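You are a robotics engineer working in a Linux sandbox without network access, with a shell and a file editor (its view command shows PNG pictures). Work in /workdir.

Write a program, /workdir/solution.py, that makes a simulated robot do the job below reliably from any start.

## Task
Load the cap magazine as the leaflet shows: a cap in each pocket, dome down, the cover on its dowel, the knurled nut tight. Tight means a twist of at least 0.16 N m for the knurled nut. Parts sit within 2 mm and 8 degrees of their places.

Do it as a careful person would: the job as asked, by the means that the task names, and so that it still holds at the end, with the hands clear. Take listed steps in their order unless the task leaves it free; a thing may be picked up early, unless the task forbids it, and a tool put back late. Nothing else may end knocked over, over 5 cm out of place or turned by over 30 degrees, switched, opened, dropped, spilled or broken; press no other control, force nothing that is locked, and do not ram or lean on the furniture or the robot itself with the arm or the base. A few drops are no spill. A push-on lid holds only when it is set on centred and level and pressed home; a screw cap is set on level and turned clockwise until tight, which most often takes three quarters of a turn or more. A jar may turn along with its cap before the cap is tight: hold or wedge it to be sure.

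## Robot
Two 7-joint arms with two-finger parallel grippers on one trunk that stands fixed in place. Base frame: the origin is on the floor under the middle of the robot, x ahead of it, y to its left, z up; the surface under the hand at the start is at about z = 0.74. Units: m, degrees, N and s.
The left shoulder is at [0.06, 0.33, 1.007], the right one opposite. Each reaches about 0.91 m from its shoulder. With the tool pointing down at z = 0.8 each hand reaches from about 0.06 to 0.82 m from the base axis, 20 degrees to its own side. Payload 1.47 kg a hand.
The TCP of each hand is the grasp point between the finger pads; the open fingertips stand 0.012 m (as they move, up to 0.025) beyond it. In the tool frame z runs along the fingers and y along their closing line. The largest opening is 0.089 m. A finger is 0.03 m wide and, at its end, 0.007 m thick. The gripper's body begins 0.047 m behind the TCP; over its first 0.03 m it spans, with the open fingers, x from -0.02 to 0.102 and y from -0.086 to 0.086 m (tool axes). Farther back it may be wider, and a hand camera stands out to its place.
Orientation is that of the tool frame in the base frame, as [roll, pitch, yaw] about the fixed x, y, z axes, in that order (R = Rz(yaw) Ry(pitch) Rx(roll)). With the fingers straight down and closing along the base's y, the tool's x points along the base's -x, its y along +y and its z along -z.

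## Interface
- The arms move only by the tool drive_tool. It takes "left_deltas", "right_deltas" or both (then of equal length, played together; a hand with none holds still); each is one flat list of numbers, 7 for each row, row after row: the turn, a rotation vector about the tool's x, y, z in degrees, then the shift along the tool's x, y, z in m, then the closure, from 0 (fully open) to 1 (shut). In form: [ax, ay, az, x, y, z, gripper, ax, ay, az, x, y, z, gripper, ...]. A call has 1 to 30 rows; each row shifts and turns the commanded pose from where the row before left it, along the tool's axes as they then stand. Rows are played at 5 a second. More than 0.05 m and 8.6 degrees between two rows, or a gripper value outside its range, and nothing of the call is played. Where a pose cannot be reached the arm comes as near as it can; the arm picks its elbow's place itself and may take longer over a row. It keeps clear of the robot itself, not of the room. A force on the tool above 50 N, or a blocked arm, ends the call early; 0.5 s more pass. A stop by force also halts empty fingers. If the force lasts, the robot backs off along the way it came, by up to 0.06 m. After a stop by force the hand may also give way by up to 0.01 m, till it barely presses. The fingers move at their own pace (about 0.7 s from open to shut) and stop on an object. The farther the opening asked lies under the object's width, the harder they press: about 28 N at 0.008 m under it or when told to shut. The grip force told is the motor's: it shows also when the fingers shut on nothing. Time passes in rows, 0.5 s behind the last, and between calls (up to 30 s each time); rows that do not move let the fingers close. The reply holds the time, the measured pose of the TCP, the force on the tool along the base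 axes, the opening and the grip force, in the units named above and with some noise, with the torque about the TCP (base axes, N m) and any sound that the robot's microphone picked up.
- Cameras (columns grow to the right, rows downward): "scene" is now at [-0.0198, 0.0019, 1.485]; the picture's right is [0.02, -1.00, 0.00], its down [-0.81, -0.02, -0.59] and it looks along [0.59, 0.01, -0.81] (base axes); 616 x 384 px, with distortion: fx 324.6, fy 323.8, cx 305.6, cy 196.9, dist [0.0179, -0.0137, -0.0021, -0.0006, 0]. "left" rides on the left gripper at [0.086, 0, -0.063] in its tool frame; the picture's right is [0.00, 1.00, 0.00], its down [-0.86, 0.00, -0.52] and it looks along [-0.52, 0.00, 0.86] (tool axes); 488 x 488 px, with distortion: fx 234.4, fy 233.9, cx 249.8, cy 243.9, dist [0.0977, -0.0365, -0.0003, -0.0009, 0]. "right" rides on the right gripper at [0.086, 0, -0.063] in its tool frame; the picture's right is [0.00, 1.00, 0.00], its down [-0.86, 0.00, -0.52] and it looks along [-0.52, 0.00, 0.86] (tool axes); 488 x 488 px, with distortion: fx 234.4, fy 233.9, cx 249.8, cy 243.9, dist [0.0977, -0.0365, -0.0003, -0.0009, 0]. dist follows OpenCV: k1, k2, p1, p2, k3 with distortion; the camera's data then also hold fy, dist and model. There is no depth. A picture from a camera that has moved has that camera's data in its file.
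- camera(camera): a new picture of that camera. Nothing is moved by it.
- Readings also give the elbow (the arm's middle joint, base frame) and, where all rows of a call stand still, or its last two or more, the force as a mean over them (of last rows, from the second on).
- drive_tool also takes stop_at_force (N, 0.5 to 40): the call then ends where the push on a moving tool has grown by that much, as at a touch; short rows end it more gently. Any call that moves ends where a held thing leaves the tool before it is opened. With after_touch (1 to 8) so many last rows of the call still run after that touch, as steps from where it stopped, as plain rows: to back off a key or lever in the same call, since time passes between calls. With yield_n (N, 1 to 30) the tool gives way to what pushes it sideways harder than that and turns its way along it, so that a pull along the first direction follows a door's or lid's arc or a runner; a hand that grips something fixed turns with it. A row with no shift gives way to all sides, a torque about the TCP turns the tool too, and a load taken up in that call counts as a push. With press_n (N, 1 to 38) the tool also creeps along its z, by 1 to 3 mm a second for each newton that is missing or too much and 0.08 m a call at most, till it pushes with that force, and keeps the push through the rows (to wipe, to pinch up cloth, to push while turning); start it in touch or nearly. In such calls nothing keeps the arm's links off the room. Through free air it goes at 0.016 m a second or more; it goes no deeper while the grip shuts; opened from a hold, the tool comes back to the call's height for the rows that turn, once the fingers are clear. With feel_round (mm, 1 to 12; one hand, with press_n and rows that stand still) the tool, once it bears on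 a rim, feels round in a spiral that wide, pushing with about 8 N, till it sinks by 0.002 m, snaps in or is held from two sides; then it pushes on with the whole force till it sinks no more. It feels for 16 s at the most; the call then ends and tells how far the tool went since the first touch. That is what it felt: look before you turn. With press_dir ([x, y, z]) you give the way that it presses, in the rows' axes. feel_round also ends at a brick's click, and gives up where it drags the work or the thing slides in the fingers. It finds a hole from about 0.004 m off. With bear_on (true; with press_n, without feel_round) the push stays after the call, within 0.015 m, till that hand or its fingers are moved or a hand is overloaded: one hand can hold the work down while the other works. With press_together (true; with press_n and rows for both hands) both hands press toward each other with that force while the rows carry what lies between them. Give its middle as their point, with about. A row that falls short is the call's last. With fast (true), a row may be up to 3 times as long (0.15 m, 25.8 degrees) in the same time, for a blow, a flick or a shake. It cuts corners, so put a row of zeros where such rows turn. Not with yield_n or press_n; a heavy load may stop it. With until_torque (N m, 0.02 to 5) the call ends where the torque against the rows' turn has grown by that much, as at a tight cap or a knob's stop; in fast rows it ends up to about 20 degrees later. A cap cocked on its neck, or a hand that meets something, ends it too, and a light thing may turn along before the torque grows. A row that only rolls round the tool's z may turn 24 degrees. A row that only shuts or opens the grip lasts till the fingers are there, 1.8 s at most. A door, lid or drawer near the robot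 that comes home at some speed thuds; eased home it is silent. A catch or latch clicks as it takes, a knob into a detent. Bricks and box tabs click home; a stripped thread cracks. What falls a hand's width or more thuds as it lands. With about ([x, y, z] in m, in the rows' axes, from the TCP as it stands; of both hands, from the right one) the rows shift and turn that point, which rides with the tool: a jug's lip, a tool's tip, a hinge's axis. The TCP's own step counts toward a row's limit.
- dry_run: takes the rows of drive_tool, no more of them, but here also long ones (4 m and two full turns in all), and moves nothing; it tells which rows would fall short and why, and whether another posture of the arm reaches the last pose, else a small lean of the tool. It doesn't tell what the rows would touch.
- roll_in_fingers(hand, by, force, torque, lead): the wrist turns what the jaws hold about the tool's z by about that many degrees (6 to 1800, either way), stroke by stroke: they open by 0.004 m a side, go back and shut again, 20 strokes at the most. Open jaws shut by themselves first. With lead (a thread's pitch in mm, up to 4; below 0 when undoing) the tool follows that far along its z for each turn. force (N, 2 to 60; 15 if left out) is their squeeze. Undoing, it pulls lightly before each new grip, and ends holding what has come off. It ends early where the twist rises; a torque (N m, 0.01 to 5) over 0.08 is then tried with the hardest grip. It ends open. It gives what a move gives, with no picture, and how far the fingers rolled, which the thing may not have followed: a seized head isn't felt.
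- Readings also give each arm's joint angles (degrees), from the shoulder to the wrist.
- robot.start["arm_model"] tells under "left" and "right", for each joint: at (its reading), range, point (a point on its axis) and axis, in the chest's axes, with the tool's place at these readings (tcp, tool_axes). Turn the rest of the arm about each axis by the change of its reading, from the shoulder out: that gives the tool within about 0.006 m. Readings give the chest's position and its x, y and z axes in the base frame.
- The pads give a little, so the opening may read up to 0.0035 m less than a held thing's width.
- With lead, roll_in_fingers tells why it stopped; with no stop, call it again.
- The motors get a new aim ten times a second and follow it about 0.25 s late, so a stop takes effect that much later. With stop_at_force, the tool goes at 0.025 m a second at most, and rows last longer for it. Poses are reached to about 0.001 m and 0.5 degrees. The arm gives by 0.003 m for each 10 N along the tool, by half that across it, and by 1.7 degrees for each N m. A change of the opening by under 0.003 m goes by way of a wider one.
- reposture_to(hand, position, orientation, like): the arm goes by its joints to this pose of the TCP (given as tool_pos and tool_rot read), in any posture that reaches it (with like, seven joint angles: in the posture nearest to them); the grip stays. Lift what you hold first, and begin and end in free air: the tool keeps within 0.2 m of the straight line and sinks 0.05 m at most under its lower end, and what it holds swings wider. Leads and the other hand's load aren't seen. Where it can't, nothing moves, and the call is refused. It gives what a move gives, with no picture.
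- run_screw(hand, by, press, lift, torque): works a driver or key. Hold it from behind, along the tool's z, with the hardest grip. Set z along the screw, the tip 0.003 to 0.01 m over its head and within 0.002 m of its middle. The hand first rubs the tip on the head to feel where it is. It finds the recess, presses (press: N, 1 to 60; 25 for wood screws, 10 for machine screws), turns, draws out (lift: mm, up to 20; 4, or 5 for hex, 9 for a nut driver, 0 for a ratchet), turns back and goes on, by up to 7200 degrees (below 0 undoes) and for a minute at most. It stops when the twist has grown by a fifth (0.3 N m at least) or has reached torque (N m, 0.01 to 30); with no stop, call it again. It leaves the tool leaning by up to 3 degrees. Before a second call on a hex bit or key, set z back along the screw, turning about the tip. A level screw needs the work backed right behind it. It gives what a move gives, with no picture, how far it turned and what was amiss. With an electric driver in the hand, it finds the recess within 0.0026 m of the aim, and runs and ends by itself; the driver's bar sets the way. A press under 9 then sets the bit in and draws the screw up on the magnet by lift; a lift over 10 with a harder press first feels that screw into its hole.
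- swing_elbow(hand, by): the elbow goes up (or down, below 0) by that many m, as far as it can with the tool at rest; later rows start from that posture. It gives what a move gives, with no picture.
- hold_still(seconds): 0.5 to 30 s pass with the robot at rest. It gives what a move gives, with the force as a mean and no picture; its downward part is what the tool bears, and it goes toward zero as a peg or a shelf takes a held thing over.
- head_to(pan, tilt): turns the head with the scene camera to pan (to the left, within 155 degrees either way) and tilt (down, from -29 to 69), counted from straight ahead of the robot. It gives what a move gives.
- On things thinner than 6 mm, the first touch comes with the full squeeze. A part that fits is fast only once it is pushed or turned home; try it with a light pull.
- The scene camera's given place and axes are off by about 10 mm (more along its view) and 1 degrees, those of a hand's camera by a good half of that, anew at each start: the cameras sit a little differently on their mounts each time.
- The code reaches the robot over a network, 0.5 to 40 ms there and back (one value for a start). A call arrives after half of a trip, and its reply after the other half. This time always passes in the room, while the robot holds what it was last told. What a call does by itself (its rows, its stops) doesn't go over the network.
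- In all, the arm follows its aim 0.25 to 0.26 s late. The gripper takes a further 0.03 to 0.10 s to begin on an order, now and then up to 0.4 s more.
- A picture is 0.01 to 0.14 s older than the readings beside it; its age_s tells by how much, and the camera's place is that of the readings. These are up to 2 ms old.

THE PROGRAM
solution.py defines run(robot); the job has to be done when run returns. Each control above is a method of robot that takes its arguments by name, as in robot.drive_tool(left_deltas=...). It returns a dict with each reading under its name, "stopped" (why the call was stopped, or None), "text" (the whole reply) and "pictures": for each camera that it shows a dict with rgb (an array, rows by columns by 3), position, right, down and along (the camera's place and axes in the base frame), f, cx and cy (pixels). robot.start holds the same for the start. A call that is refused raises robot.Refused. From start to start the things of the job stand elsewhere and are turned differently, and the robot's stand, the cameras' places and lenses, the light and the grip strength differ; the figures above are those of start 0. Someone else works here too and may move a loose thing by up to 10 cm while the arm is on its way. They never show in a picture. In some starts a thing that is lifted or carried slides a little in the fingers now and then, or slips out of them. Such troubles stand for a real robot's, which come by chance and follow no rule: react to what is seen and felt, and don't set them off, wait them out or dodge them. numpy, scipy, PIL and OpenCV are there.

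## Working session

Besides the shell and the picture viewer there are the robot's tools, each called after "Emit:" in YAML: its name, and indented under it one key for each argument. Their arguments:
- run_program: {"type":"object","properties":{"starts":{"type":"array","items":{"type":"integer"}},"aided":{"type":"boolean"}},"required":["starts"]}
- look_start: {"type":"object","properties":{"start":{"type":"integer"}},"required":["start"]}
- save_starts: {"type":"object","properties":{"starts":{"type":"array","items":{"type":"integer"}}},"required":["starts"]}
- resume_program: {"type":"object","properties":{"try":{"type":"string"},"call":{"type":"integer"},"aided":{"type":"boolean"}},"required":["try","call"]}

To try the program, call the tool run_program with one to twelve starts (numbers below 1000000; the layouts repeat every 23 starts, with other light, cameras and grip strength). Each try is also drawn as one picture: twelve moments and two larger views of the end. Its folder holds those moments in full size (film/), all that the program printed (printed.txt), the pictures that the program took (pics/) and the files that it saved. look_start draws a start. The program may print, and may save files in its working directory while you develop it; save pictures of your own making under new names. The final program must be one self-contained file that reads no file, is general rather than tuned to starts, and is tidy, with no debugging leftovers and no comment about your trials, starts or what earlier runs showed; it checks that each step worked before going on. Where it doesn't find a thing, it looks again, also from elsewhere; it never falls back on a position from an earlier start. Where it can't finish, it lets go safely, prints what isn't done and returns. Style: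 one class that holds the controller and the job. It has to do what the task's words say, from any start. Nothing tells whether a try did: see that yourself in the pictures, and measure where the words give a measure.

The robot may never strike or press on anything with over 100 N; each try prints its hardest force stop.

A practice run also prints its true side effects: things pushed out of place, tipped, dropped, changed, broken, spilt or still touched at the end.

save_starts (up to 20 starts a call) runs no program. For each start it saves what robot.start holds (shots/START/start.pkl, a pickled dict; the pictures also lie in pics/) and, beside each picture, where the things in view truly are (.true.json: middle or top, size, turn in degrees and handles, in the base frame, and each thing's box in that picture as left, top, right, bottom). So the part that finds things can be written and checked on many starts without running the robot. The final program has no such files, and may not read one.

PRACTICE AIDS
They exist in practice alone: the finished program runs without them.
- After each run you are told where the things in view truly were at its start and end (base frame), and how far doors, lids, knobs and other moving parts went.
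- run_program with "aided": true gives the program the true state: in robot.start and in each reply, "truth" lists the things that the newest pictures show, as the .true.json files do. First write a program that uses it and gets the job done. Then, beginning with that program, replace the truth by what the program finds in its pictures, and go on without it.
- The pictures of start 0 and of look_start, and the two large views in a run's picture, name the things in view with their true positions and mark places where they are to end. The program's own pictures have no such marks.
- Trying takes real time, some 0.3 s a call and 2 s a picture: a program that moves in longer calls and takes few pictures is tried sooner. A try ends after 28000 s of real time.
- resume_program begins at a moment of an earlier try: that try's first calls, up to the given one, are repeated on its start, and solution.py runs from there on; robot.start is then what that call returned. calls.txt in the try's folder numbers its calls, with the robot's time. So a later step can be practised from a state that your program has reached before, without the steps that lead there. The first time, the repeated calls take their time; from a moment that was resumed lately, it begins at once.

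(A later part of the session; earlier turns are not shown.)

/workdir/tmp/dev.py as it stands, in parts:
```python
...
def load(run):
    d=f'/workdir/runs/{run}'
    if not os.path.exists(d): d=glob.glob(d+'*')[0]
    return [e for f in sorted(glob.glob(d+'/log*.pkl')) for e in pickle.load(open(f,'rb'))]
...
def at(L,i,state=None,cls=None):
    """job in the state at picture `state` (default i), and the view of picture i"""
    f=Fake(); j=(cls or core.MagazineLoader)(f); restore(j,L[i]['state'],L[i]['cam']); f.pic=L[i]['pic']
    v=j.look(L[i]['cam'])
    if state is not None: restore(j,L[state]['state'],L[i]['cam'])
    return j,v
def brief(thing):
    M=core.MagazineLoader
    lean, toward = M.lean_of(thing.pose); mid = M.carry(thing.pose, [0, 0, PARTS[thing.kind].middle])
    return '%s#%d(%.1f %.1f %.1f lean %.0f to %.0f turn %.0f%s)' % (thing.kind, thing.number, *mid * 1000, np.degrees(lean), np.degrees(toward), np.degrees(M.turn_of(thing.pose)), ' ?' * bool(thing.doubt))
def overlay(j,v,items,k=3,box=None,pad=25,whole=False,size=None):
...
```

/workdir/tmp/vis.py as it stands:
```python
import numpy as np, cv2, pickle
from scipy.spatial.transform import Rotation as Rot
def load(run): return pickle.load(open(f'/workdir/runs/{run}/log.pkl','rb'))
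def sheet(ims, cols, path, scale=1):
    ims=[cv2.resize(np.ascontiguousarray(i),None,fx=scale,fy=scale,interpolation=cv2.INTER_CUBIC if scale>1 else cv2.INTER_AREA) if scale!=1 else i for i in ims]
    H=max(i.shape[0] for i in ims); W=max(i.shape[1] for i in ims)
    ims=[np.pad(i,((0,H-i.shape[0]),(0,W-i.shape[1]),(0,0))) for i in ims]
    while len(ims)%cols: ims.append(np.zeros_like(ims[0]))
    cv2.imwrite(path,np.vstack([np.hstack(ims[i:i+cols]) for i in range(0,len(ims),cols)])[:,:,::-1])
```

```bash
cd /workdir; f(){ cut -c1-185 runs/$1/notes.txt | grep -v " hold \| sits \|calib\| put_in \|things\|tray"; }; f 018_start4 | awk '$1>=335 && $1<=470' | grep -v "measure\|reply" | head -14;  f 018_start2 | awk '$1>=296 && $1<=330'; f 018_start2 | awk '$1>=395 && $1<=440'; f 018_start8 | awk '$1>=165 && $1<=200'; f 018_start14 | awk '$1>=527 && $1<=540'
```

```text
338 82 505.4 plan cap#13(581.7 -77.4 748.3 lean 90 to -14 turn 76) left [-104.    0.    0.] at [12.     0.    23.443] span 0.023 play 0.012 -> bench [ 0.44 -0.08] cost 2.3 cpu 4.0
341 83 514.0 PICK FAILED cap#13(583.3 -81.6 748.4 lean 90 to -1 turn 89) 0.0891
341 83 514.0 plan cap#13(583.3 -81.6 748.4 lean 90 to -1 turn 89) right [89. 32. 32.] at [-8.    -0.    21.443] span 0.023 play 0.005 -> bench [ 0.44 -0.04] cost 14.0 cpu 0.1
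346 84 527.4 PICK FAILED cap#13(583.9 -82.5 748.4 lean 90 to -12 turn 78) 0.0889
346 84 527.4 plan cap#14(580.5 -12.5 758.6 lean 90 to 102 turn 12) left [-78.   0.  -0.] at [-15.     -0.     20.741] span 0.016 play 0.012 -> bench [ 0.44 -0.04] cost 3.2 cpu 4.5
366 86 561.8 put_down cap#14(448.4 -31.6 748.3 lean 90 to 46 turn -44)
366 86 561.8 plan cap#14(448.4 -31.6 748.3 lean 90 to 46 turn -44) left [-44.   0.   0.] at [ 0.     0.    18.943] span 0.023 play 0.012 -> bench [ 0.44 -0.04] cost 0.8 cpu 0.1
388 88 586.1 put_down cap#14(448.9 -31.3 748.3 lean 90 to 46 turn -44)
388 88 586.1 plan cap#14(448.9 -31.3 748.3 lean 90 to 46 turn -44) left [-44.   0.   0.] at [ 0.     0.    18.943] span 0.023 play 0.012 -> bench [ 0.44 -0.04] cost 0.8 cpu 0.1
408 90 606.9 put_down cap#14(447.9 -31.4 748.3 lean 90 to 46 turn -44)
408 90 606.9 plan cap#14(447.9 -31.4 748.3 lean 90 to 46 turn -44) left [-44.   0.   0.] at [ 0.     0.    18.943] span 0.023 play 0.012 -> bench [ 0.44 -0.04] cost 0.8 cpu 0.1
432 92 630.6 put_down cap#14(448.8 -32.0 748.3 lean 90 to 46 turn -44)
432 92 630.6 plan cap#14(448.8 -32.0 748.3 lean 90 to 46 turn -44) left [-44.   0.   0.] at [ 0.     0.    18.943] span 0.023 play 0.012 -> bench [ 0.44 -0.04] cost 0.8 cpu 0.1
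453 94 652.1 put_down cap#14(449.5 -31.1 748.3 lean 90 to 46 turn -44)
297 72 403.7 plan cap#13(584.0 -79.2 751.3 lean 180 to 0 turn -120) right [90. 12. 12.] at [-3.5   -0.    20.241] span 0.016 play 0.012 -> bench [0.44 0.04] cost 4.8 cpu 0.9
300 73 409.8 measure 1 cap#13(584.2 -79.8 751.3 lean 180 to 0 turn -119) 0.98
303 74 412.9 measure 1 cap#13(584.5 -79.6 751.3 lean 180 to 0 turn -122) 0.73
303 74 412.9 measure 2 cap#13(584.3 -79.7 751.3 lean 180 to 0 turn -125) 0.88
308 74 418.2 reply drive_tool stopped in row 6 (right hand): the force on the tool changed by as much as was asked; the commanded pose now l {} 5
309 74 419.9 PICK FAILED cap#13(584.3 -79.7 751.3 lean 180 to 0 turn -125 ?) 0.0276
316 77 432.9 orient cap#13(584.0 -79.3 751.3 lean 180 to 0 turn -147 ?) 0.91
316 77 432.9 plan cap#13(584.0 -79.3 751.3 lean 180 to 0 turn -147) right [-90. -12. -12.] at [ 3.5    0.    20.241] span 0.016 play 0.012 -> bench [ 0.44 -0.08] cost 5.1 cpu 0.8
318 78 438.8 measure 1 cap#13(583.7 -78.1 751.2 lean 180 to 0 turn -152) 0.83
321 79 441.8 measure 1 cap#13(583.7 -77.8 751.2 lean 180 to 0 turn -154) 0.73
321 79 441.8 measure 2 cap#13(583.7 -78.0 751.3 lean 180 to 0 turn -152) 0.77
395 85 537.2 PUT FAILED 2 [-30.282 -36.403  37.558] 0.0
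398 86 540.6 update new ['cap#15(528.5 49.3 800.3 lean 0 to 0 turn 0 ?)'] gone []
400 87 543.2 update new [] gone ['cap#15(528.5 49.3 800.3 lean 0 to 0 turn 0 ?)']
400 87 543.2 plan cap#14(654.5 17.0 758.5 lean 90 to 82 turn -8) right [82. 55. 55.] at [-8.5   -0.    22.491] span 0.016 play 0.005 -> bench [0.44 0.08] cost 13.8 cpu 0.2
402 88 547.7 update new ['cap#16(525.7 50.5 800.3 lean 0 to 0 turn 0 ?)'] gone []
402 88 547.7 measure 1 cap#14(653.3 16.9 758.5 lean 90 to 83 turn -7) 1.0
405 89 550.6 measure 1 cap#14(653.6 16.6 758.5 lean 90 to 83 turn -7) 0.94
405 89 550.6 measure 2 cap#14(653.4 16.7 758.6 lean 90 to 83 turn -7) 0.98
424 89 574.6 put_down cap#14(449.2 69.2 748.2 lean 90 to -43 turn -133)
433 92 599.2 orient cap#16(529.1 49.5 799.9 lean 0 to 0 turn 26 ?) 0.85
433 92 599.2 plan cap#16(529.1 49.5 799.9 lean 0 to 0 turn 26) left [-120.    0.   -0.] at [ 0.    -0.    23.241] span 0.016 play 0.012 -> 4 [0.539 0.035] cost 2.1 cpu 0.6
172 52 261.9 orient cap#14(652.0 -50.0 795.5 lean 90 to -15 turn 75 ?) 0.84
172 52 261.9 plan cap#14(652.0 -50.0 795.5 lean 90 to -15 turn 75) right [-15.   0.  -0.] at [ 0.     0.    18.991] span 0.016 play 0.012 -> bench [ 0.48 -0.04] cost 5.0 cpu 0.1
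174 53 267.3 measure 1 cap#14(649.7 -49.3 795.5 lean 90 to -22 turn 68) 0.54
177 54 270.3 measure 1 cap#14(649.3 -48.8 795.3 lean 90 to -20 turn 70) 0.56
177 54 270.3 measure 2 cap#14(649.7 -48.5 795.2 lean 90 to -14 turn 76) 0.57
177 54 270.3 PICK FAILED cap#14(649.7 -48.5 795.2 lean 90 to -14 turn 76) 0.0275
177 54 270.3 plan cap#14(649.7 -48.5 795.2 lean 90 to -14 turn 76) right [-14.  22.  22.] at [-6.    -0.    21.741] span 0.016 play 0.012 -> bench [0.48 0.  ] cost 9.0 cpu 0.1
180 55 273.6 measure 1 cap#14(650.6 -48.9 795.1 lean 90 to -14 turn 76) 0.56
183 56 276.5 measure 1 cap#14(649.8 -49.5 795.0 lean 90 to -18 turn 72) 0.75
183 56 276.5 measure 2 cap#14(650.3 -49.5 794.7 lean 90 to -13 turn 77) 0.69
198 56 293.3 put_down cap#14(488.1 -9.6 747.9 lean 90 to -52 turn 38)
198 56 293.3 plan cap#6(600.9 -401.1 752.0 lean 0 to 0 turn 0) right [0. 0. 0.] at [ 0.    -0.    23.241] span 0.016 play 0.012 -> 6 [ 0.64  -0.087] cost 1.4 cpu 0.3
527 94 639.6 orient cap#14(499.4 33.5 748.7 lean 90 to -47 turn 43 ?) 0.99
527 94 639.6 plan cap#13(540.9 -166.7 759.0 lean 90 to -14 turn -104) left [-104.   12.   12.] at [-5.     0.    20.193] span 0.023 play 0.012 -> bench [ 0.44 -0.08] cost 9.2 cpu 0.2
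532 95 656.8 measure 1 cap#13(540.2 -162.8 759.0 lean 90 to -14 turn -104) 0.96
535 96 659.7 measure 1 cap#13(540.3 -162.1 759.0 lean 90 to -13 turn -103) 0.98
535 96 659.7 measure 2 cap#13(540.3 -162.4 759.2 lean 90 to -12 turn -102) 0.96
535 96 659.7 PICK FAILED cap#13(540.3 -162.4 759.2 lean 90 to -12 turn -102) 0.035
535 96 659.7 plan cap#13(540.3 -162.4 759.2 lean 90 to -12 turn -102) right [-102.   12.   12.] at [-12.5     0.     23.693] span 0.023 play 0.012 -> bench [0.44 0.  ] cost 4.3 cpu 4.1
540 97 676.1 measure 1 cap#13(540.3 -163.1 759.2 lean 90 to -14 turn -104) 0.98
```

```bash
cd /workdir; grep -h "sits cover\|sits rotor\|sits nut" runs/01[68]*/notes.txt | awk '{print $5, $NF}' | sort | awk '{a[$1]=a[$1]" "$2} END{for(k in a) print k, a[k]}'; grep -n "cap#13" runs/018_start4/notes.txt | cut -c1-120 | head -8; cd tmp; cat > d2.py <<'EOF'
from dev import *
r=sys.argv[1]; num=int(sys.argv[2]); L=load(r); ims=[]
for a in sys.argv[3:]:
    i,s=map(int,a.split(':')); j,v=at(L,i); j2,_=at(L,s); t=j2.loose[num]; print(i,brief(t))
    ims.append(overlay(j,v,[(t.kind,t.pose)],6,whole=True,size=330,pad=20))
sheet(ims,min(5,len(ims)),'/workdir/tmp/o.png',1)
EOF
```

```text
rotor  0.72 0.72 0.86 0.87 0.88 0.88 0.88 0.89 0.89 0.92 0.92 0.92 0.93 0.93 0.93 0.94 0.94 0.95
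nut  0.95 0.95 0.98 0.98 0.98 0.98 0.98 0.98 1.0 1.0 1.0 1.0 1.0 1.0
cover  0.77 0.82 0.86 0.88 0.88 0.88 0.89 0.89 0.89 0.9 0.9 0.9 0.91 0.91 0.92
22:143 41 219.9 update new ['cap#13(584.9 -82.5 752.3 lean 0 to 0 turn 0 ?)'] gone []
23:153 45 241.5 orient cap#13(583.4 -82.7 748.3 lean 90 to -14 turn 76 ?) 0.67
64:338 82 505.4 plan cap#13(581.7 -77.4 748.3 lean 90 to -14 turn 76) left [-104.    0.    0.] at [12.     0.    23.443]
65:341 83 514.0 measure 1 cap#13(583.3 -81.6 748.4 lean 90 to -1 turn 89) 0.79
66:341 83 514.0 PICK FAILED cap#13(583.3 -81.6 748.4 lean 90 to -1 turn 89) 0.0891
67:341 83 514.0 plan cap#13(583.3 -81.6 748.4 lean 90 to -1 turn 89) right [89. 32. 32.] at [-8.    -0.    21.443] span 
68:346 84 527.4 measure 1 cap#13(583.9 -82.5 748.4 lean 90 to -12 turn 78) 0.83
69:346 84 527.4 PICK FAILED cap#13(583.9 -82.5 748.4 lean 90 to -12 turn 78) 0.0889
```

```bash
cd /workdir; ls; wc -l src/*.py tail.py; cat build.sh
```

```text
build.sh
core.py
pics
runs
shots
solution.py
src
start0
tail.py
tmp
  409 src/1_head.py
  315 src/2_see.py
  253 src/3_parts.py
  166 src/4_plan.py
  265 src/5_job.py
  147 tail.py
 1555 total
cd /workdir; cat src/[1-5]*.py > core.py; cat core.py tail.py > solution.py; python3 -c "import solution"
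```

```bash
cd /workdir; cat src/1_head.py src/2_see.py
```

```text
"""Loads the cap magazine: the rotor, eight caps, the cover and the knurled nut.

Poses are 4 x 4 matrices in the robot's base frame. A part's frame has its origin in the middle
of its underside and z along its axis; the magazine's frame stands on the bench under the
spindle, with x toward the dowel. The tool's attitude is told by its heading (the side that its
camera is on) and its tilt (the fingers swung out toward that side).
"""
from functools import lru_cache, partial
from itertools import product
from types import SimpleNamespace as Record

import cv2
import numpy as np
from scipy.ndimage import binary_fill_holes, gaussian_filter1d, map_coordinates
from scipy.optimize import least_squares
from scipy.spatial.transform import Rotation

HANDS = ('left', 'right')
SIDE = {'left': 1, 'right': -1}
DOWN = np.diag([1.0, -1.0, -1.0])
CAMERA_MOUNT = np.array([0.0861, 0.0, -0.0632])
FULL_OPENING = 0.0889
FINGER_HALF = 0.015
FINGER_GAP = 0.0012
GRIP_TILTS = np.radians([-25, -12, 0, 12, 22, 32, 45, 55, 65])
GRIP_OFFSETS = np.array([0, 6, -6, 9, -9, 12, -12, 15, -15]) / 1000
ENDWISE = 0.74
BENCH_GUESS = 0.74
WARM, BLUE, TINTED = range(3)

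# The magazine: heights over the bench, and places in its own frame.
PLATE_MIDDLE, PLATE_HALF, PLATE_TOP = np.array([0.0077, 0.0]), np.array([0.0776, 0.085]), 0.0103
DISH_RADIUS, DISH_RIM, DISH_FLOOR = 0.0556, 0.0419, 0.0336
SPINDLE_TOP, DOWEL_TOP, DOWEL_AT = 0.090, 0.076, 0.0635
DISC_RADIUS, DISC_TOP = 0.0505, 0.014
POCKET_AT, POCKET_RADIUS, PIN_AT = 0.0393, 0.0085, 0.022
POCKET_ANGLES = np.radians(22.5 + 45 * np.arange(8))
SEAT_HEIGHTS = {'rotor': DISH_FLOOR, 'cover': DISH_FLOOR + 0.030, 'nut': DISH_FLOOR + 0.046}
TRAY_TOP, LEAFLET_LEAN = 0.014, np.radians(26)
THREAD_PITCH, NUT_TORQUE = 1.25, 0.3

# The leaflet's steps, each with the places that it fills; the pockets go by number.
STEPS = (('rotor',), (7, 0, 1, 6), (2, 3, 4, 5), ('cover',), ('nut',))

# rings: (radius, height) of the outline; band and width: the stretch that the fingers grip;
# floor: how low they may reach when the part is put in.
PARTS = {
    'rotor': Record(rings=((0.0505, 0), (0.0505, 0.014), (0.014, 0.030)), middle=0.012, round=False,
                    band=(0.014, 0.030), width=0.028, floor=0.017),
    'cap': Record(rings=((0.0035, 0), (0.0065, 0.0025), (0.008, 0.0065), (0.008, 0.015), (0.008, 0.023)),
                  middle=0.012, round=True, band=(0.0065, 0.023), width=0.016, floor=0.013),
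    'cover': Record(rings=((0.055, 0), (0.055, 0.004), (0.017, 0.016)), middle=0.009, round=False,
                    band=(0.004, 0.016), width=0.034, floor=0.0062),
    'nut': Record(rings=((0.008, 0), (0.015, 0.006), (0.015, 0.018)), middle=0.010, round=True,
                  band=(0.006, 0.018), width=0.030, floor=0.005),
}


class MagazineLoader:
    def __init__(self, robot):
        self.robot = robot
        self.now = dict(robot.start)
        self.closure = dict.fromkeys(HANDS, 0.0)
        self.bias = {hand: np.zeros(3) for hand in HANDS}
        self.arm_offset = {hand: np.zeros(3) for hand in HANDS}
        self.mount_error = {camera: np.zeros(6) for camera in (*HANDS, 'scene')}
        self.bench_colour = {}
        self.parked = set()
        self.magazine = None
        self.tray = None
        self.leaflet = None
        self.loose = {}
        self.numbered = 0
        self.seated = {}
        self.held = None
        self.stock_taken = False
        self.caps_counted = False
        self.nut_tight = False

    # ------------------------------------------------------------------ geometry

    @staticmethod
    def pose(position=(0, 0, 0), turn=0.0, axes=None):
        pose = np.eye(4)
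        cos, sin = np.cos(turn), np.sin(turn)
        pose[:3, :3] = [[cos, -sin, 0], [sin, cos, 0], [0, 0, 1]] if axes is None else axes
        pose[:3, 3] = position
        return pose

    @staticmethod
    def carry(pose, points):
        return np.asarray(points) @ pose[:3, :3].T + pose[:3, 3]

    @staticmethod
    def wrap(angle):
        return (angle + np.pi) % (2 * np.pi) - np.pi

    @staticmethod
    def turn_of(pose):
        return np.arctan2(pose[1, 0], pose[0, 0])

    @staticmethod
    def shifted(pose, shift):
        pose = pose.copy()
        pose[:3, 3] += shift
        return pose

    def raised(self, pose, rise):
        return self.shifted(pose, [0, 0, rise])

    def swung(self, pose, rotation, height):
        """The pose turned by a rotation vector, about the point that high on its own axis."""
        axes = cv2.Rodrigues(np.array(rotation, float))[0] @ pose[:3, :3]
        return self.pose(pose[:3, 3] + height * (pose[:3, 2] - axes[:, 2]), axes=axes)

    def aligned(self, pose, axis, height):
        """The pose swung the short way till its own axis lies along the given one."""
        about = np.cross(pose[:3, 2], axis)
        sine = np.linalg.norm(about)
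        return self.swung(pose, about / (sine + 1e-12) * np.arctan2(sine, pose[:3, 2] @ axis), height)

    @staticmethod
    def lean_of(pose):
        """How far a part's axis is off the vertical, and toward which side."""
        x, y, z = pose[:3, 2]
        return np.arctan2(np.hypot(x, y), z), np.arctan2(y, x) if np.hypot(x, y) > 0.02 else 0.0

    @staticmethod
    def attitude(heading, tilt=0.0, bank=0.0):
        return Rotation.from_euler('ZYX', [heading, -tilt, bank]).as_matrix() @ DOWN

    @staticmethod
    def angles_of(tool):
        return Rotation.from_matrix(tool[:3, :3] @ DOWN).as_euler('ZYX') * [1, -1, 1]

    @staticmethod
    def ring(radius, height, count, middle=(0, 0)):
        angle = (np.arange(count) + 0.5) * 2 * np.pi / count
        return np.stack([middle[0] + radius * np.cos(angle), middle[1] + radius * np.sin(angle),
                         np.full(count, height)], 1)

    @staticmethod
    def tip_length(opening):
        """How far the fingertips stand beyond the TCP; the fingers swing on 55 mm links."""
        return np.sqrt(0.055 ** 2 - (opening / 2 - 0.009) ** 2) - 0.030

    def gripper_boxes(self, opening):
        """Camera, palm, body, wrist and fingers as boxes (lower and upper corner) in the tool frame."""
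        inner, tip = opening / 2, self.tip_length(opening)
        boxes = [((0.068, -0.02, -0.085), (0.102, 0.02, -0.047)),
                 ((-0.02, -0.06, -0.077), (0.02, 0.06, -0.047)),
                 ((-0.056, -0.062, -0.15), (0.042, 0.062, -0.083)),
                 ((-0.06, -0.08, -0.32), (0.06, 0.08, -0.16))]
        for thickness, half, far, near in ((0.0065, FINGER_HALF, 0.0, 0.013), (0.012, FINGER_HALF, 0.013, 0.04),
                                           (0.02, 0.018, 0.04, 0.05), (0.044, 0.02, 0.05, 0.07)):
            boxes.append(((-half, inner, tip - near), (half, inner + thickness, tip - far)))
            boxes.append(((-half, -inner - thickness, tip - near), (half, -inner, tip - far)))
        return np.array(boxes)

    @lru_cache(maxsize=32)
    def gripper_points(self, opening):
        points = []
        for low, high in self.gripper_boxes(opening):
            step = 0.008 if high[2] > -0.02 else 0.011 if high[2] > -0.1 else 0.02
            counts = np.ceil((high - low) / step).astype(int) + 1
            grid = np.stack(np.meshgrid(*map(np.linspace, low, high, counts)), -1).reshape(-1, 3)
            points.append(grid[((grid == low) | (grid == high)).any(1)])
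        return np.vstack(points)

    @staticmethod
    def circles(kind):
        """A part's outline as circles: radius, height and middle."""
        circles = [(radius, height, (0, 0)) for radius, height in PARTS[kind].rings]
        return circles + [(0.011, 0.0045, (DOWEL_AT, 0))] * (kind == 'cover')

    @lru_cache(maxsize=4)
    def part_points(self, kind):
        return np.vstack([self.ring(radius, height, 24, middle) for radius, height, middle in self.circles(kind)])

    def outline(self, thing):
        return self.carry(thing.pose, self.part_points(thing.kind))

    def middle_of(self, thing):
        return self.carry(thing.pose, [0, 0, PARTS[thing.kind].middle])

    @property
    def bench(self):
        return self.magazine[2, 3]

    @staticmethod
    def kind_for(place):
        return place if place in PARTS else 'cap'

    def seat(self, place):
        if place in SEAT_HEIGHTS:
            return self.raised(self.magazine, SEAT_HEIGHTS[place])
        angle = POCKET_ANGLES[place]
        return self.magazine @ self.pose([POCKET_AT * np.cos(angle), POCKET_AT * np.sin(angle), DISH_FLOOR])

    # ------------------------------------------------------------------ what is in the way

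    def obstacles(self, ignore=None, loose=True):
        """Upright blocks with rounded corners: x, y, turn, half length, half width, radius, top."""
        fixed = [(*PLATE_MIDDLE, 0, *PLATE_HALF, 0, PLATE_TOP), (0, 0, 0, 0, 0, DISH_RADIUS, DISH_RIM),
                 (0, 0, 0, 0, 0, 0.005, SPINDLE_TOP), (0.0395, 0, np.pi / 4, 0.017, 0.017, 0.01, DISH_FLOOR),
                 (DOWEL_AT, 0, 0, 0, 0, 0.007, 0.064), (DOWEL_AT, 0, 0, 0, 0, 0.004, DOWEL_TOP)]
        fixed += [(*PLATE_MIDDLE + (PLATE_HALF - 0.01) * corner, 0, 0, 0, 0.006, 0.016)
                  for corner in product((1, -1), repeat=2)]
        blocks = [(*self.carry(self.magazine, [x, y, 0])[:2], self.turn_of(self.magazine) + turn, *size,
                   self.bench + top) for x, y, turn, *size, top in fixed]
        if self.tray is not None:
            blocks.append((*self.tray.pose[:2, 3], self.turn_of(self.tray.pose), *self.tray.half, 0,
                           self.bench + TRAY_TOP))
        for thing in [*self.seated.values(), *(self.loose.values() if loose else ())]:
            if thing is not ignore:
                slope = np.hypot(*thing.pose[:2, 2])
                for radius, height, middle in self.circles(thing.kind):
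                    x, y, z = self.carry(thing.pose, [*middle, height])
                    blocks.append((x, y, 0, 0, 0, radius, z + radius * slope))
        return np.array(blocks)

    @staticmethod
    def beside(blocks, points):
        """Seen from above, how far each point is outside each block."""
        x, y, turn, length, width, radius, _ = blocks.T[..., None]
        x, y, cos, sin = points[:, 0] - x, points[:, 1] - y, np.cos(turn), np.sin(turn)
        return np.hypot(np.maximum(np.abs(x * cos + y * sin) - length, 0),
                        np.maximum(np.abs(y * cos - x * sin) - width, 0)) - radius

    def ground(self, blocks, points):
        """The height of whatever lies under each point."""
        return np.where(self.beside(blocks, points) <= 0, blocks[:, 6:], self.bench).max(0)

    def footing(self, thing):
        """The height of what a part lies on or is sunk in."""
        around = self.middle_of(thing) + self.ring(PARTS[thing.kind].width / 2 + 0.002, 0, 15)
        return np.median(self.ground(self.obstacles(thing), around))

    def clearance(self, blocks, points):
        """The least distance from the points to the blocks and the leaflet, told up to 0.02 m."""
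        least = 0.02
        if self.leaflet is not None:
            behind, aside, height = self.carry(np.linalg.inv(self.leaflet.pose), points).T
            before = height * np.sin(LEAFLET_LEAN) - behind * np.cos(LEAFLET_LEAN)
            least = min(least, np.maximum(before, np.abs(aside) - self.leaflet.half).min() - 0.005)
        points = points[points[:, 2] < blocks[:, 6].max() + 0.02]
        if len(points):
            middle = points.mean(0, keepdims=True)
            blocks = blocks[self.beside(blocks, middle)[:, 0] < np.hypot(*(points - middle)[:, :2].T).max() + 0.02]
            least = np.maximum(self.beside(blocks, points), points[:, 2] - blocks[:, 6:]).min(initial=least)
        return least

    def clear_above(self, tool, points, blocks):
        """The pose, raised till the hand passes well over the bench and all that stands on it."""
        points = self.carry(tool, points)
        rise = max(0.0, self.bench + 0.035 - points[:, 2].min())
        while tool[2, 3] + rise < self.bench + 0.23 and self.clearance(blocks, points + [0, 0, rise]) < 0.014:
            rise += 0.006
        return self.raised(tool, rise)

    # ------------------------------------------------------------------ the arms

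    def ask(self, control, **arguments):
        reply = getattr(self.robot, control)(**arguments)
        self.now.update(reply)
        return reply

    def tool(self, hand):
        axes = Rotation.from_euler('xyz', self.now[hand + '_tool_rot'], degrees=True).as_matrix()
        return self.pose(self.now[hand + '_tool_pos'] + self.bias[hand], axes=axes)

    def opening(self, hand):
        return self.now[hand + '_gripper_width']

    @staticmethod
    def from_shoulder(hand, point):
        return np.asarray(point) - np.array([0.06, 0.33 * SIDE[hand], 1.007])[:len(point)]

    def bearing(self, hand, point):
        x, y = self.from_shoulder(hand, point[:2])
        return np.arctan2(y, x)

    def distance(self, hand, point):
        return np.linalg.norm(self.from_shoulder(hand, point[:2]))

    def nearer_hand(self, point):
        return min(HANDS, key=lambda hand: self.distance(hand, point) + 0.05 * (hand in self.parked))

    def posture(self, hand, tool):
        """For a pose, with the elbow up: the spare reach, the wrist's bend and the last joint's turn."""
        along = tool[:3, 2]
        hub = forearm = self.from_shoulder(hand, tool[:3, 3] - 0.247 * along)
        for _ in range(5):
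            out = forearm - (forearm @ along) * along
            out /= np.linalg.norm(out) + 1e-9
            wrist = hub - 0.076 * out
            span = np.linalg.norm(wrist)
            slope = np.arcsin(wrist[2] / span) - np.arccos(min(1, (span ** 2 + 0.0347) / (0.7024 * span))) - 0.2225
            forearm = np.array([*np.cos(slope) * wrist[:2] / np.hypot(*wrist[:2]), np.sin(slope)])
        return 0.649 - span, np.arccos(forearm @ along), np.arctan2(out @ tool[:3, 1], out @ tool[:3, 0])

    def within_reach(self, hand, tool, spare=0.02):
        """The pose, drawn toward the shoulder as far as the arm needs."""
        bearing = self.bearing(hand, tool[:3, 3])
        for _ in range(60):
            if self.posture(hand, tool)[0] >= spare:
                break
            tool = self.shifted(tool, [-0.005 * np.cos(bearing), -0.005 * np.sin(bearing), 0])
        return tool

    def between(self, hand, start, end, step, turn=np.radians(7.5)):
        """Poses along a straight move that turns the way the wrist joint allows."""
        angles = []
        for tool in (start, end):
            bearing = self.bearing(hand, tool[:3, 3] - 0.247 * tool[:3, 2])
            heading, tilt, bank = self.angles_of(tool)
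            angles.append(np.array([bearing + self.wrap(heading - bearing), tilt, bank]))
        shift, change = end[:3, 3] - start[:3, 3], angles[1] - angles[0]
        if abs(self.wrap(change[0])) < 0.3:
            change[0] = self.wrap(change[0])
        count = int(max(np.linalg.norm(shift) / step, np.linalg.norm(change) / turn)) + 1
< truncated lines 322-481 >
...[:, 2:]) / (origin[2] - points[:, 2:])
        ways = points + (origin - points) * rise * np.linspace(0, 1, 5)[:, None, None]
        return (np.hypot(ways[..., 0], ways[..., 1]) < radius).any(0) & (points[:, 2] < height)

    def behind_dish(self, view, points, radius=DISH_RADIUS, height=DISH_RIM):
        points = self.carry(np.linalg.inv(self.magazine), points)
        return self.behind(view, self.magazine, points, radius, height) & (np.hypot(*points[:, :2].T) > DISH_RADIUS)

    def from_above(self, view, middle, half, height, cell):
        """The picture laid on a level plane: colours, where they are valid, and the cells' places."""
        steps = np.arange(-half, half + cell / 2, cell)
        x, y = np.meshgrid(middle[0] + steps, middle[1] + steps, indexing='ij')
        places = np.stack([x, y, np.full_like(x, height)], -1)
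        pixels = self.project(view, places.reshape(-1, 3)).reshape(*x.shape, 2).astype(np.float32)
        valid = self.in_view(view, places.reshape(-1, 3), 0.003).reshape(x.shape)
        return cv2.remap(view.colour, pixels[..., 0], pixels[..., 1], cv2.INTER_LINEAR), valid, places

    @staticmethod
    def warmth(colour):
        return (colour[..., 0] - colour[..., 2]) / (colour[..., 0] + colour[..., 2] + 0.3)

    # ------------------------------------------------------------------ fitting outlines

    def normals(self, view, points, tangents):
        step = self.project(view, points + 1e-3 * tangents) - self.project(view, points)
        return np.stack([-step[:, 1], step[:, 0]], 1) / (np.linalg.norm(step, axis=1)[:, None] + 1e-12)

    def circle_edge(self, view, pose, radius, height, count, middle=(0, 0), hole=False):
        """Points on a circle of a part's upper face, and in the picture their normals off the face."""
        points = self.ring(radius, height, count, middle)
        tangents = np.cross([0, 0, -1 if hole else 1], points - [*middle, height]) / radius
        return points, self.normals(view, self.carry(pose, points), tangents @ pose[:3, :3].T)

    def silhouette(self, view, pose, kind, count=48):
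        """Points on the outline of a round part, and their outward normals in the picture."""
        points = np.vstack([self.ring(radius, height, 48) for radius, height in PARTS[kind].rings])
        pixels = self.project(view, self.carry(pose, points))
        hull = cv2.convexHull(pixels.astype(np.float32), returnPoints=False)[:, 0]
        following = np.roll(hull, -1)
        sides = pixels[following] - pixels[hull]
        lengths = np.linalg.norm(sides, axis=1) + 1e-9
        marks = (np.arange(count) + 0.5) * lengths.sum() / count
        side = np.searchsorted(np.cumsum(lengths), marks)
        share = (1 - (np.cumsum(lengths)[side] - marks) / lengths[side])[:, None]
        normals = np.stack([sides[side, 1], -sides[side, 0]], 1) / lengths[side, None]
        normals *= np.sign(((pixels[hull[side]] - pixels.mean(0)) * normals).sum(1))[:, None]
        return points[hull[side]] * (1 - share) + points[following[side]] * share, normals

    def magazine_edges(self, view, pose):
        origin = self.carry(np.linalg.inv(pose), self.eye(view)[0])
        edges = []
        for out in np.array([[1, 0, 0], [0, 1, 0], [-1, 0, 0], [0, -1, 0]]):
            along, half = np.cross([0, 0, 1], out), np.array([*PLATE_HALF, 0])
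            points = [*PLATE_MIDDLE, PLATE_TOP] + half * (out + np.linspace(-0.85, 0.85, 30)[:, None] * along)
            free = ((origin - points) @ out < 0.012) & ~self.behind(view, pose, points, 0.06, DISH_RIM)
            free &= np.hypot(points[:, 0] - 0.085, points[:, 1]) > 0.035
            normals = self.normals(view, self.carry(pose, points), pose[:3, :3] @ along)
            edges.append((points[free], normals[free]))
        points, normals = self.circle_edge(view, pose, DISH_RADIUS, DISH_RIM, 48)
        backdrop = points + (points - origin) * (DISH_RIM - PLATE_TOP) / (origin[2] - DISH_RIM)
        free = (np.abs(backdrop[:, :2] - PLATE_MIDDLE) < PLATE_HALF - 0.004).all(1) & (points[:, 0] < 0.038)
        free &= ((origin - points)[:, :2] * points[:, :2]).sum(1) < 0
        return edges + [(points[free], -normals[free])]

    def rotor_edges(self, view, pose):
        edges = [self.circle_edge(view, pose, DISC_RADIUS, DISC_TOP, 48)]
        for angle in POCKET_ANGLES:
            middle = POCKET_AT * np.array([np.cos(angle), np.sin(angle)])
            edges.append(self.circle_edge(view, pose, POCKET_RADIUS, DISC_TOP, 16, middle, True))
        free = [~self.behind(view, pose, points, 0.016, 0.031) for points, _ in edges]
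        return [(points[keep], normals[keep]) for (points, normals), keep in zip(edges, free)]

    def facing(self, view, pose):
        """The cosine between a part's axis and the way to the camera."""
        origin = self.carry(np.linalg.inv(pose), self.eye(view)[0])
        return origin[2] / np.linalg.norm(origin)

    def round_edges(self, kind, view, pose, whole):
        """A cap's or the nut's upper face, or its whole outline; and the bore where that shows."""
        radius, top = PARTS[kind].rings[-1]
        edges = [self.silhouette(view, pose, kind) if whole else self.circle_edge(view, pose, radius, top, 32)]
        if kind == 'cap':
            if self.facing(view, pose) > 0.35 and not whole:
                edges.append(self.circle_edge(view, pose, 0.0061, top, 24, hole=True))
        elif self.facing(view, pose) > 0.35:
            edges.append(self.circle_edge(view, pose, 0.0044, top, 24, hole=True))
        elif self.facing(view, pose) < -0.35:
            edges.append(self.circle_edge(view, pose, 0.0044, 0, 24))
        return edges

    def edges_of(self, kind, view, pose, whole=False):
        """A thing's visible edges: points in its frame, normals along which its colour ends, and
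        the picture's layer that shows this."""
        if kind == 'magazine':
            edges = self.magazine_edges(view, pose)
        elif kind == 'rotor':
            edges = self.rotor_edges(view, pose)
        elif kind == 'cover':
            edges = [self.circle_edge(view, pose, 0.017, 0.016, 48),
                     self.circle_edge(view, pose, 0.0046, 0.016, 16, hole=True),
                     self.circle_edge(view, pose, 0.0095, 0.0045, 24, (DOWEL_AT, 0))]
        else:
            edges = self.round_edges(kind, view, pose, whole)
        points, normals = (np.vstack(column) for column in zip(*edges))
        layers = np.full(len(points), BLUE if kind in ('rotor', 'magazine') else WARM)
        if whole:
            layers[:len(edges[0][0])] = TINTED
        seen = self.in_view(view, self.carry(pose, points), -0.0008 if kind == 'cap' else 0.001)
        if kind != 'magazine':
            seen &= ~self.behind_dish(view, self.carry(pose, points))
        return points[seen], normals[seen], layers[seen]

    @staticmethod
    def find_edges(view, pixels, normals, layers, reach):
        """How far along each normal its layer falls most steeply, and where it does fall."""
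        steps = np.arange(-reach - 2, reach + 2.01, 0.5)
        column, row = pixels.T[..., None] + steps * normals.T[..., None]
        values = map_coordinates(view.layers, [layers[:, None] + 0 * row, row, column], order=1, mode='nearest')
        fall = -2 * gaussian_filter1d(values, 1.5, axis=1, order=1)[:, 3:-3]
        best = np.clip(fall.argmax(1), 1, fall.shape[1] - 2)
        before, peak, after = (fall[np.arange(len(best)), best + k] for k in (-1, 0, 1))
        found = (peak >= before) & (peak >= after) & (peak > 0.03)
        return steps[3:-3][best] + 0.25 * (before - after) / np.minimum(before - 2 * peak + after, -1e-9), found

    def fit(self, kind, views, place, spread, reaches, whole=False):
        """Fits a thing's edges to pictures. place(values) gives its pose; the values are expected
        within spread of zero. Gives the values and the share of the edges that were matched."""
        spread = np.array(spread, float)
        values, matched = np.zeros(len(spread)), 0.0
        for reach in reaches:
            pose, marks, expected = place(values), [], 0
            for view in views:
                points, normals, layers = self.edges_of(kind, view, pose, whole)
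                if len(points):
                    pixels = self.project(view, self.carry(pose, points))
                    offsets, found = self.find_edges(view, pixels, normals, layers, reach)
                    targets = (pixels * normals).sum(1) + offsets
                    marks.append((view, points[found], normals[found], targets[found]))
                    expected += len(points)
            if sum(len(mark[1]) for mark in marks) < 8:
                return values, 0.0

            def misfit(scaled):
                pose = place(scaled * spread)
                return np.concatenate([(self.project(view, self.carry(pose, points)) * normals).sum(1) - targets
                                       for view, points, normals, targets in marks])

            def cost(scaled):
                scale = max(0.4, reach / 4)
                errors = misfit(scaled) / scale
                return np.r_[scale * np.sign(errors) * np.sqrt(np.log1p(errors ** 2)), 0.5 * scaled]

            scaled = least_squares(cost, values / spread, max_nfev=20).x
            values, matched = scaled * spread, (np.abs(misfit(scaled)) < 1).sum() / expected
        return values, matched

    # ------------------------------------------------------------------ finding the magazine

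    def spot_magazine(self, view, near, within):
        """The magazine's rough pose: a blue plate round a grey dish."""
        cell = 0.002
        colour, valid, places = self.from_above(view, near, within + 0.12, BENCH_GUESS + PLATE_TOP, cell)
        blue = np.clip(-self.warmth(colour), 0, 0.15) * valid * (self.warmth(colour) > -0.38) * (colour.min(2) < 1.8)
        origin = self.eye(view)[0]
        dish = (near[:2] - origin[:2]) * (DISH_RIM - PLATE_TOP) / (origin[2] - BENCH_GUESS - DISH_RIM)
        x, y = np.mgrid[-60:61, -60:61] * cell
        best, pose = 0.03, None
        for turn in np.radians(np.arange(-44, 45, 2)):
            across = np.maximum(np.abs(x * np.cos(turn) + y * np.sin(turn) - PLATE_MIDDLE[0]) - PLATE_HALF[0],
                                np.abs(y * np.cos(turn) - x * np.sin(turn)) - PLATE_HALF[1])
            grey, around = np.hypot(x - dish[0], y - dish[1]) < 0.06, (across > 0) & (across < 0.02)
            plate = (across < 0) & ~grey
            kernel = plate / plate.sum() - 0.5 * grey / grey.sum() - 0.5 * around / around.sum()
            score = cv2.filter2D(blue.astype(np.float32), -1, kernel.astype(np.float32))[60:-60, 60:-60]
            if score.max() > best:
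                best = score.max()
                at = places[60:-60, 60:-60][np.unravel_index(score.argmax(), score.shape)]
                pose = self.pose([*at[:2], BENCH_GUESS], turn)
        return pose

    def find_magazine(self):
        for pan, tilt in ((0, 52), (20, 48), (-20, 48), (0, 62)):
            self.ask('head_to', pan=pan, tilt=tilt)
            self.magazine = self.spot_magazine(self.look('scene'), np.array([0.55, 0.0]), 0.35)
            if self.magazine is not None:
                return
        raise RuntimeError('the magazine was not found')

    def calibrate(self, hand):
        """Views the magazine from all sides: that gives the camera's true mount, and the magazine's
        pose as this arm has it."""
        def place(values):
            self.mount_error[hand] = values[4:]
            return rough @ self.pose(values[:3], values[3])

        for distance, within in ((0.26, 0.08), (0.33, 0.16), (0.29, 0.12)):
            views = [self.look_at(hand, self.magazine[:3, 3], distance)]
            rough = self.spot_magazine(views[0], self.magazine[:3, 3], within)
            if rough is None:
                continue
            for roll, tilt, short in ((-60, 0, 0.05), (-135, 0, 0.05), (-60, 25, 0.025), (0, -12, 0.085),
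                                      (60, 25, 0.025), (135, 0, 0.05), (60, 0, 0.05)):
                toward = self.pose(rough[:3, 3], self.bearing(hand, rough[:3, 3]) + np.radians(roll))
                views.append(self.look_at(hand, self.carry(toward, [-short, 0, 0]), distance - 0.025, roll, tilt))
            values, matched = self.fit('magazine', views, place, [0.01, 0.01, 0.005, 0.05] + [0.005] * 3 + [0.01] * 3,
                                       (14, 9, 5, 3, 2))
            if matched > 0.6:
                return place(values)
            self.mount_error[hand] = np.zeros(6)
        raise RuntimeError('the magazine could not be measured with the %s camera' % hand)

    def spot_furniture(self, views):
        """Finds the pale things that stay put: the tray and the foot of the leaflet."""
        spindle, cell = self.magazine[:2, 3], 0.003
        votes, tries = 0, 0
        for view in views:
            colour, valid, places = self.from_above(view, spindle, 0.6, self.bench + 0.008, cell)
            votes = votes + valid * (colour.min(2) > 1.35) * (np.abs(self.warmth(colour)) < 0.17)
            tries = tries + valid
        pale = (votes > 0.6 * tries) & (np.linalg.norm(places[..., :2] - spindle, axis=2) > 0.09)
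        pale = cv2.morphologyEx(pale.astype(np.uint8), cv2.MORPH_CLOSE, np.ones((3, 3)))
        count, labels = cv2.connectedComponents(pale)
        for label in range(1, count):
            patch = places[labels == label][:, :2]
            if len(patch) * cell ** 2 < 0.005:
                continue
            middle, size, turn = cv2.minAreaRect(patch.astype(np.float32))
            if max(size) < 0.25 and self.on_bench([*middle, 0]) and min(size) > 0.05:
                self.tray = Record(pose=self.pose([*middle, 0], np.radians(turn)), half=np.array(size) / 2 + cell)
            elif max(size) > 0.3 and abs(middle[1] - spindle[1]) < 0.3 and middle[0] > spindle[0]:
                hull = cv2.convexHull(patch.astype(np.float32))[:, 0]
                sides = [(start, end) for start, end in zip(hull, np.roll(hull, -1, 0))
                         if end[1] - start[1] < -abs(end[0] - start[0])]
                start, end = max(sides, key=lambda side: side[0][1] - side[1][1])
                foot = self.pose([*start, self.bench], np.arctan2(end[0] - start[0], start[1] - end[1]))
                behind, aside, _ = self.carry(np.linalg.inv(foot), np.c_[patch, patch[:, 0] * 0]).T
                ends = np.array([aside[behind < 0.03].min(), aside[behind < 0.03].max()])
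                self.leaflet = Record(pose=foot @ self.pose([-cell, ends.mean(), 0]), half=np.ptp(ends) / 2)

    def survey(self, hand, spots=((0.03, 0.0), (-0.02, 0.27), (-0.24, 0.25)), distance=0.34):
        """Pictures of the hand's half of the bench, from above."""
        return [self.look_at(hand, self.carry(self.magazine, [ahead, aside * SIDE[hand], 0]), distance)
                for ahead, aside in spots]
```

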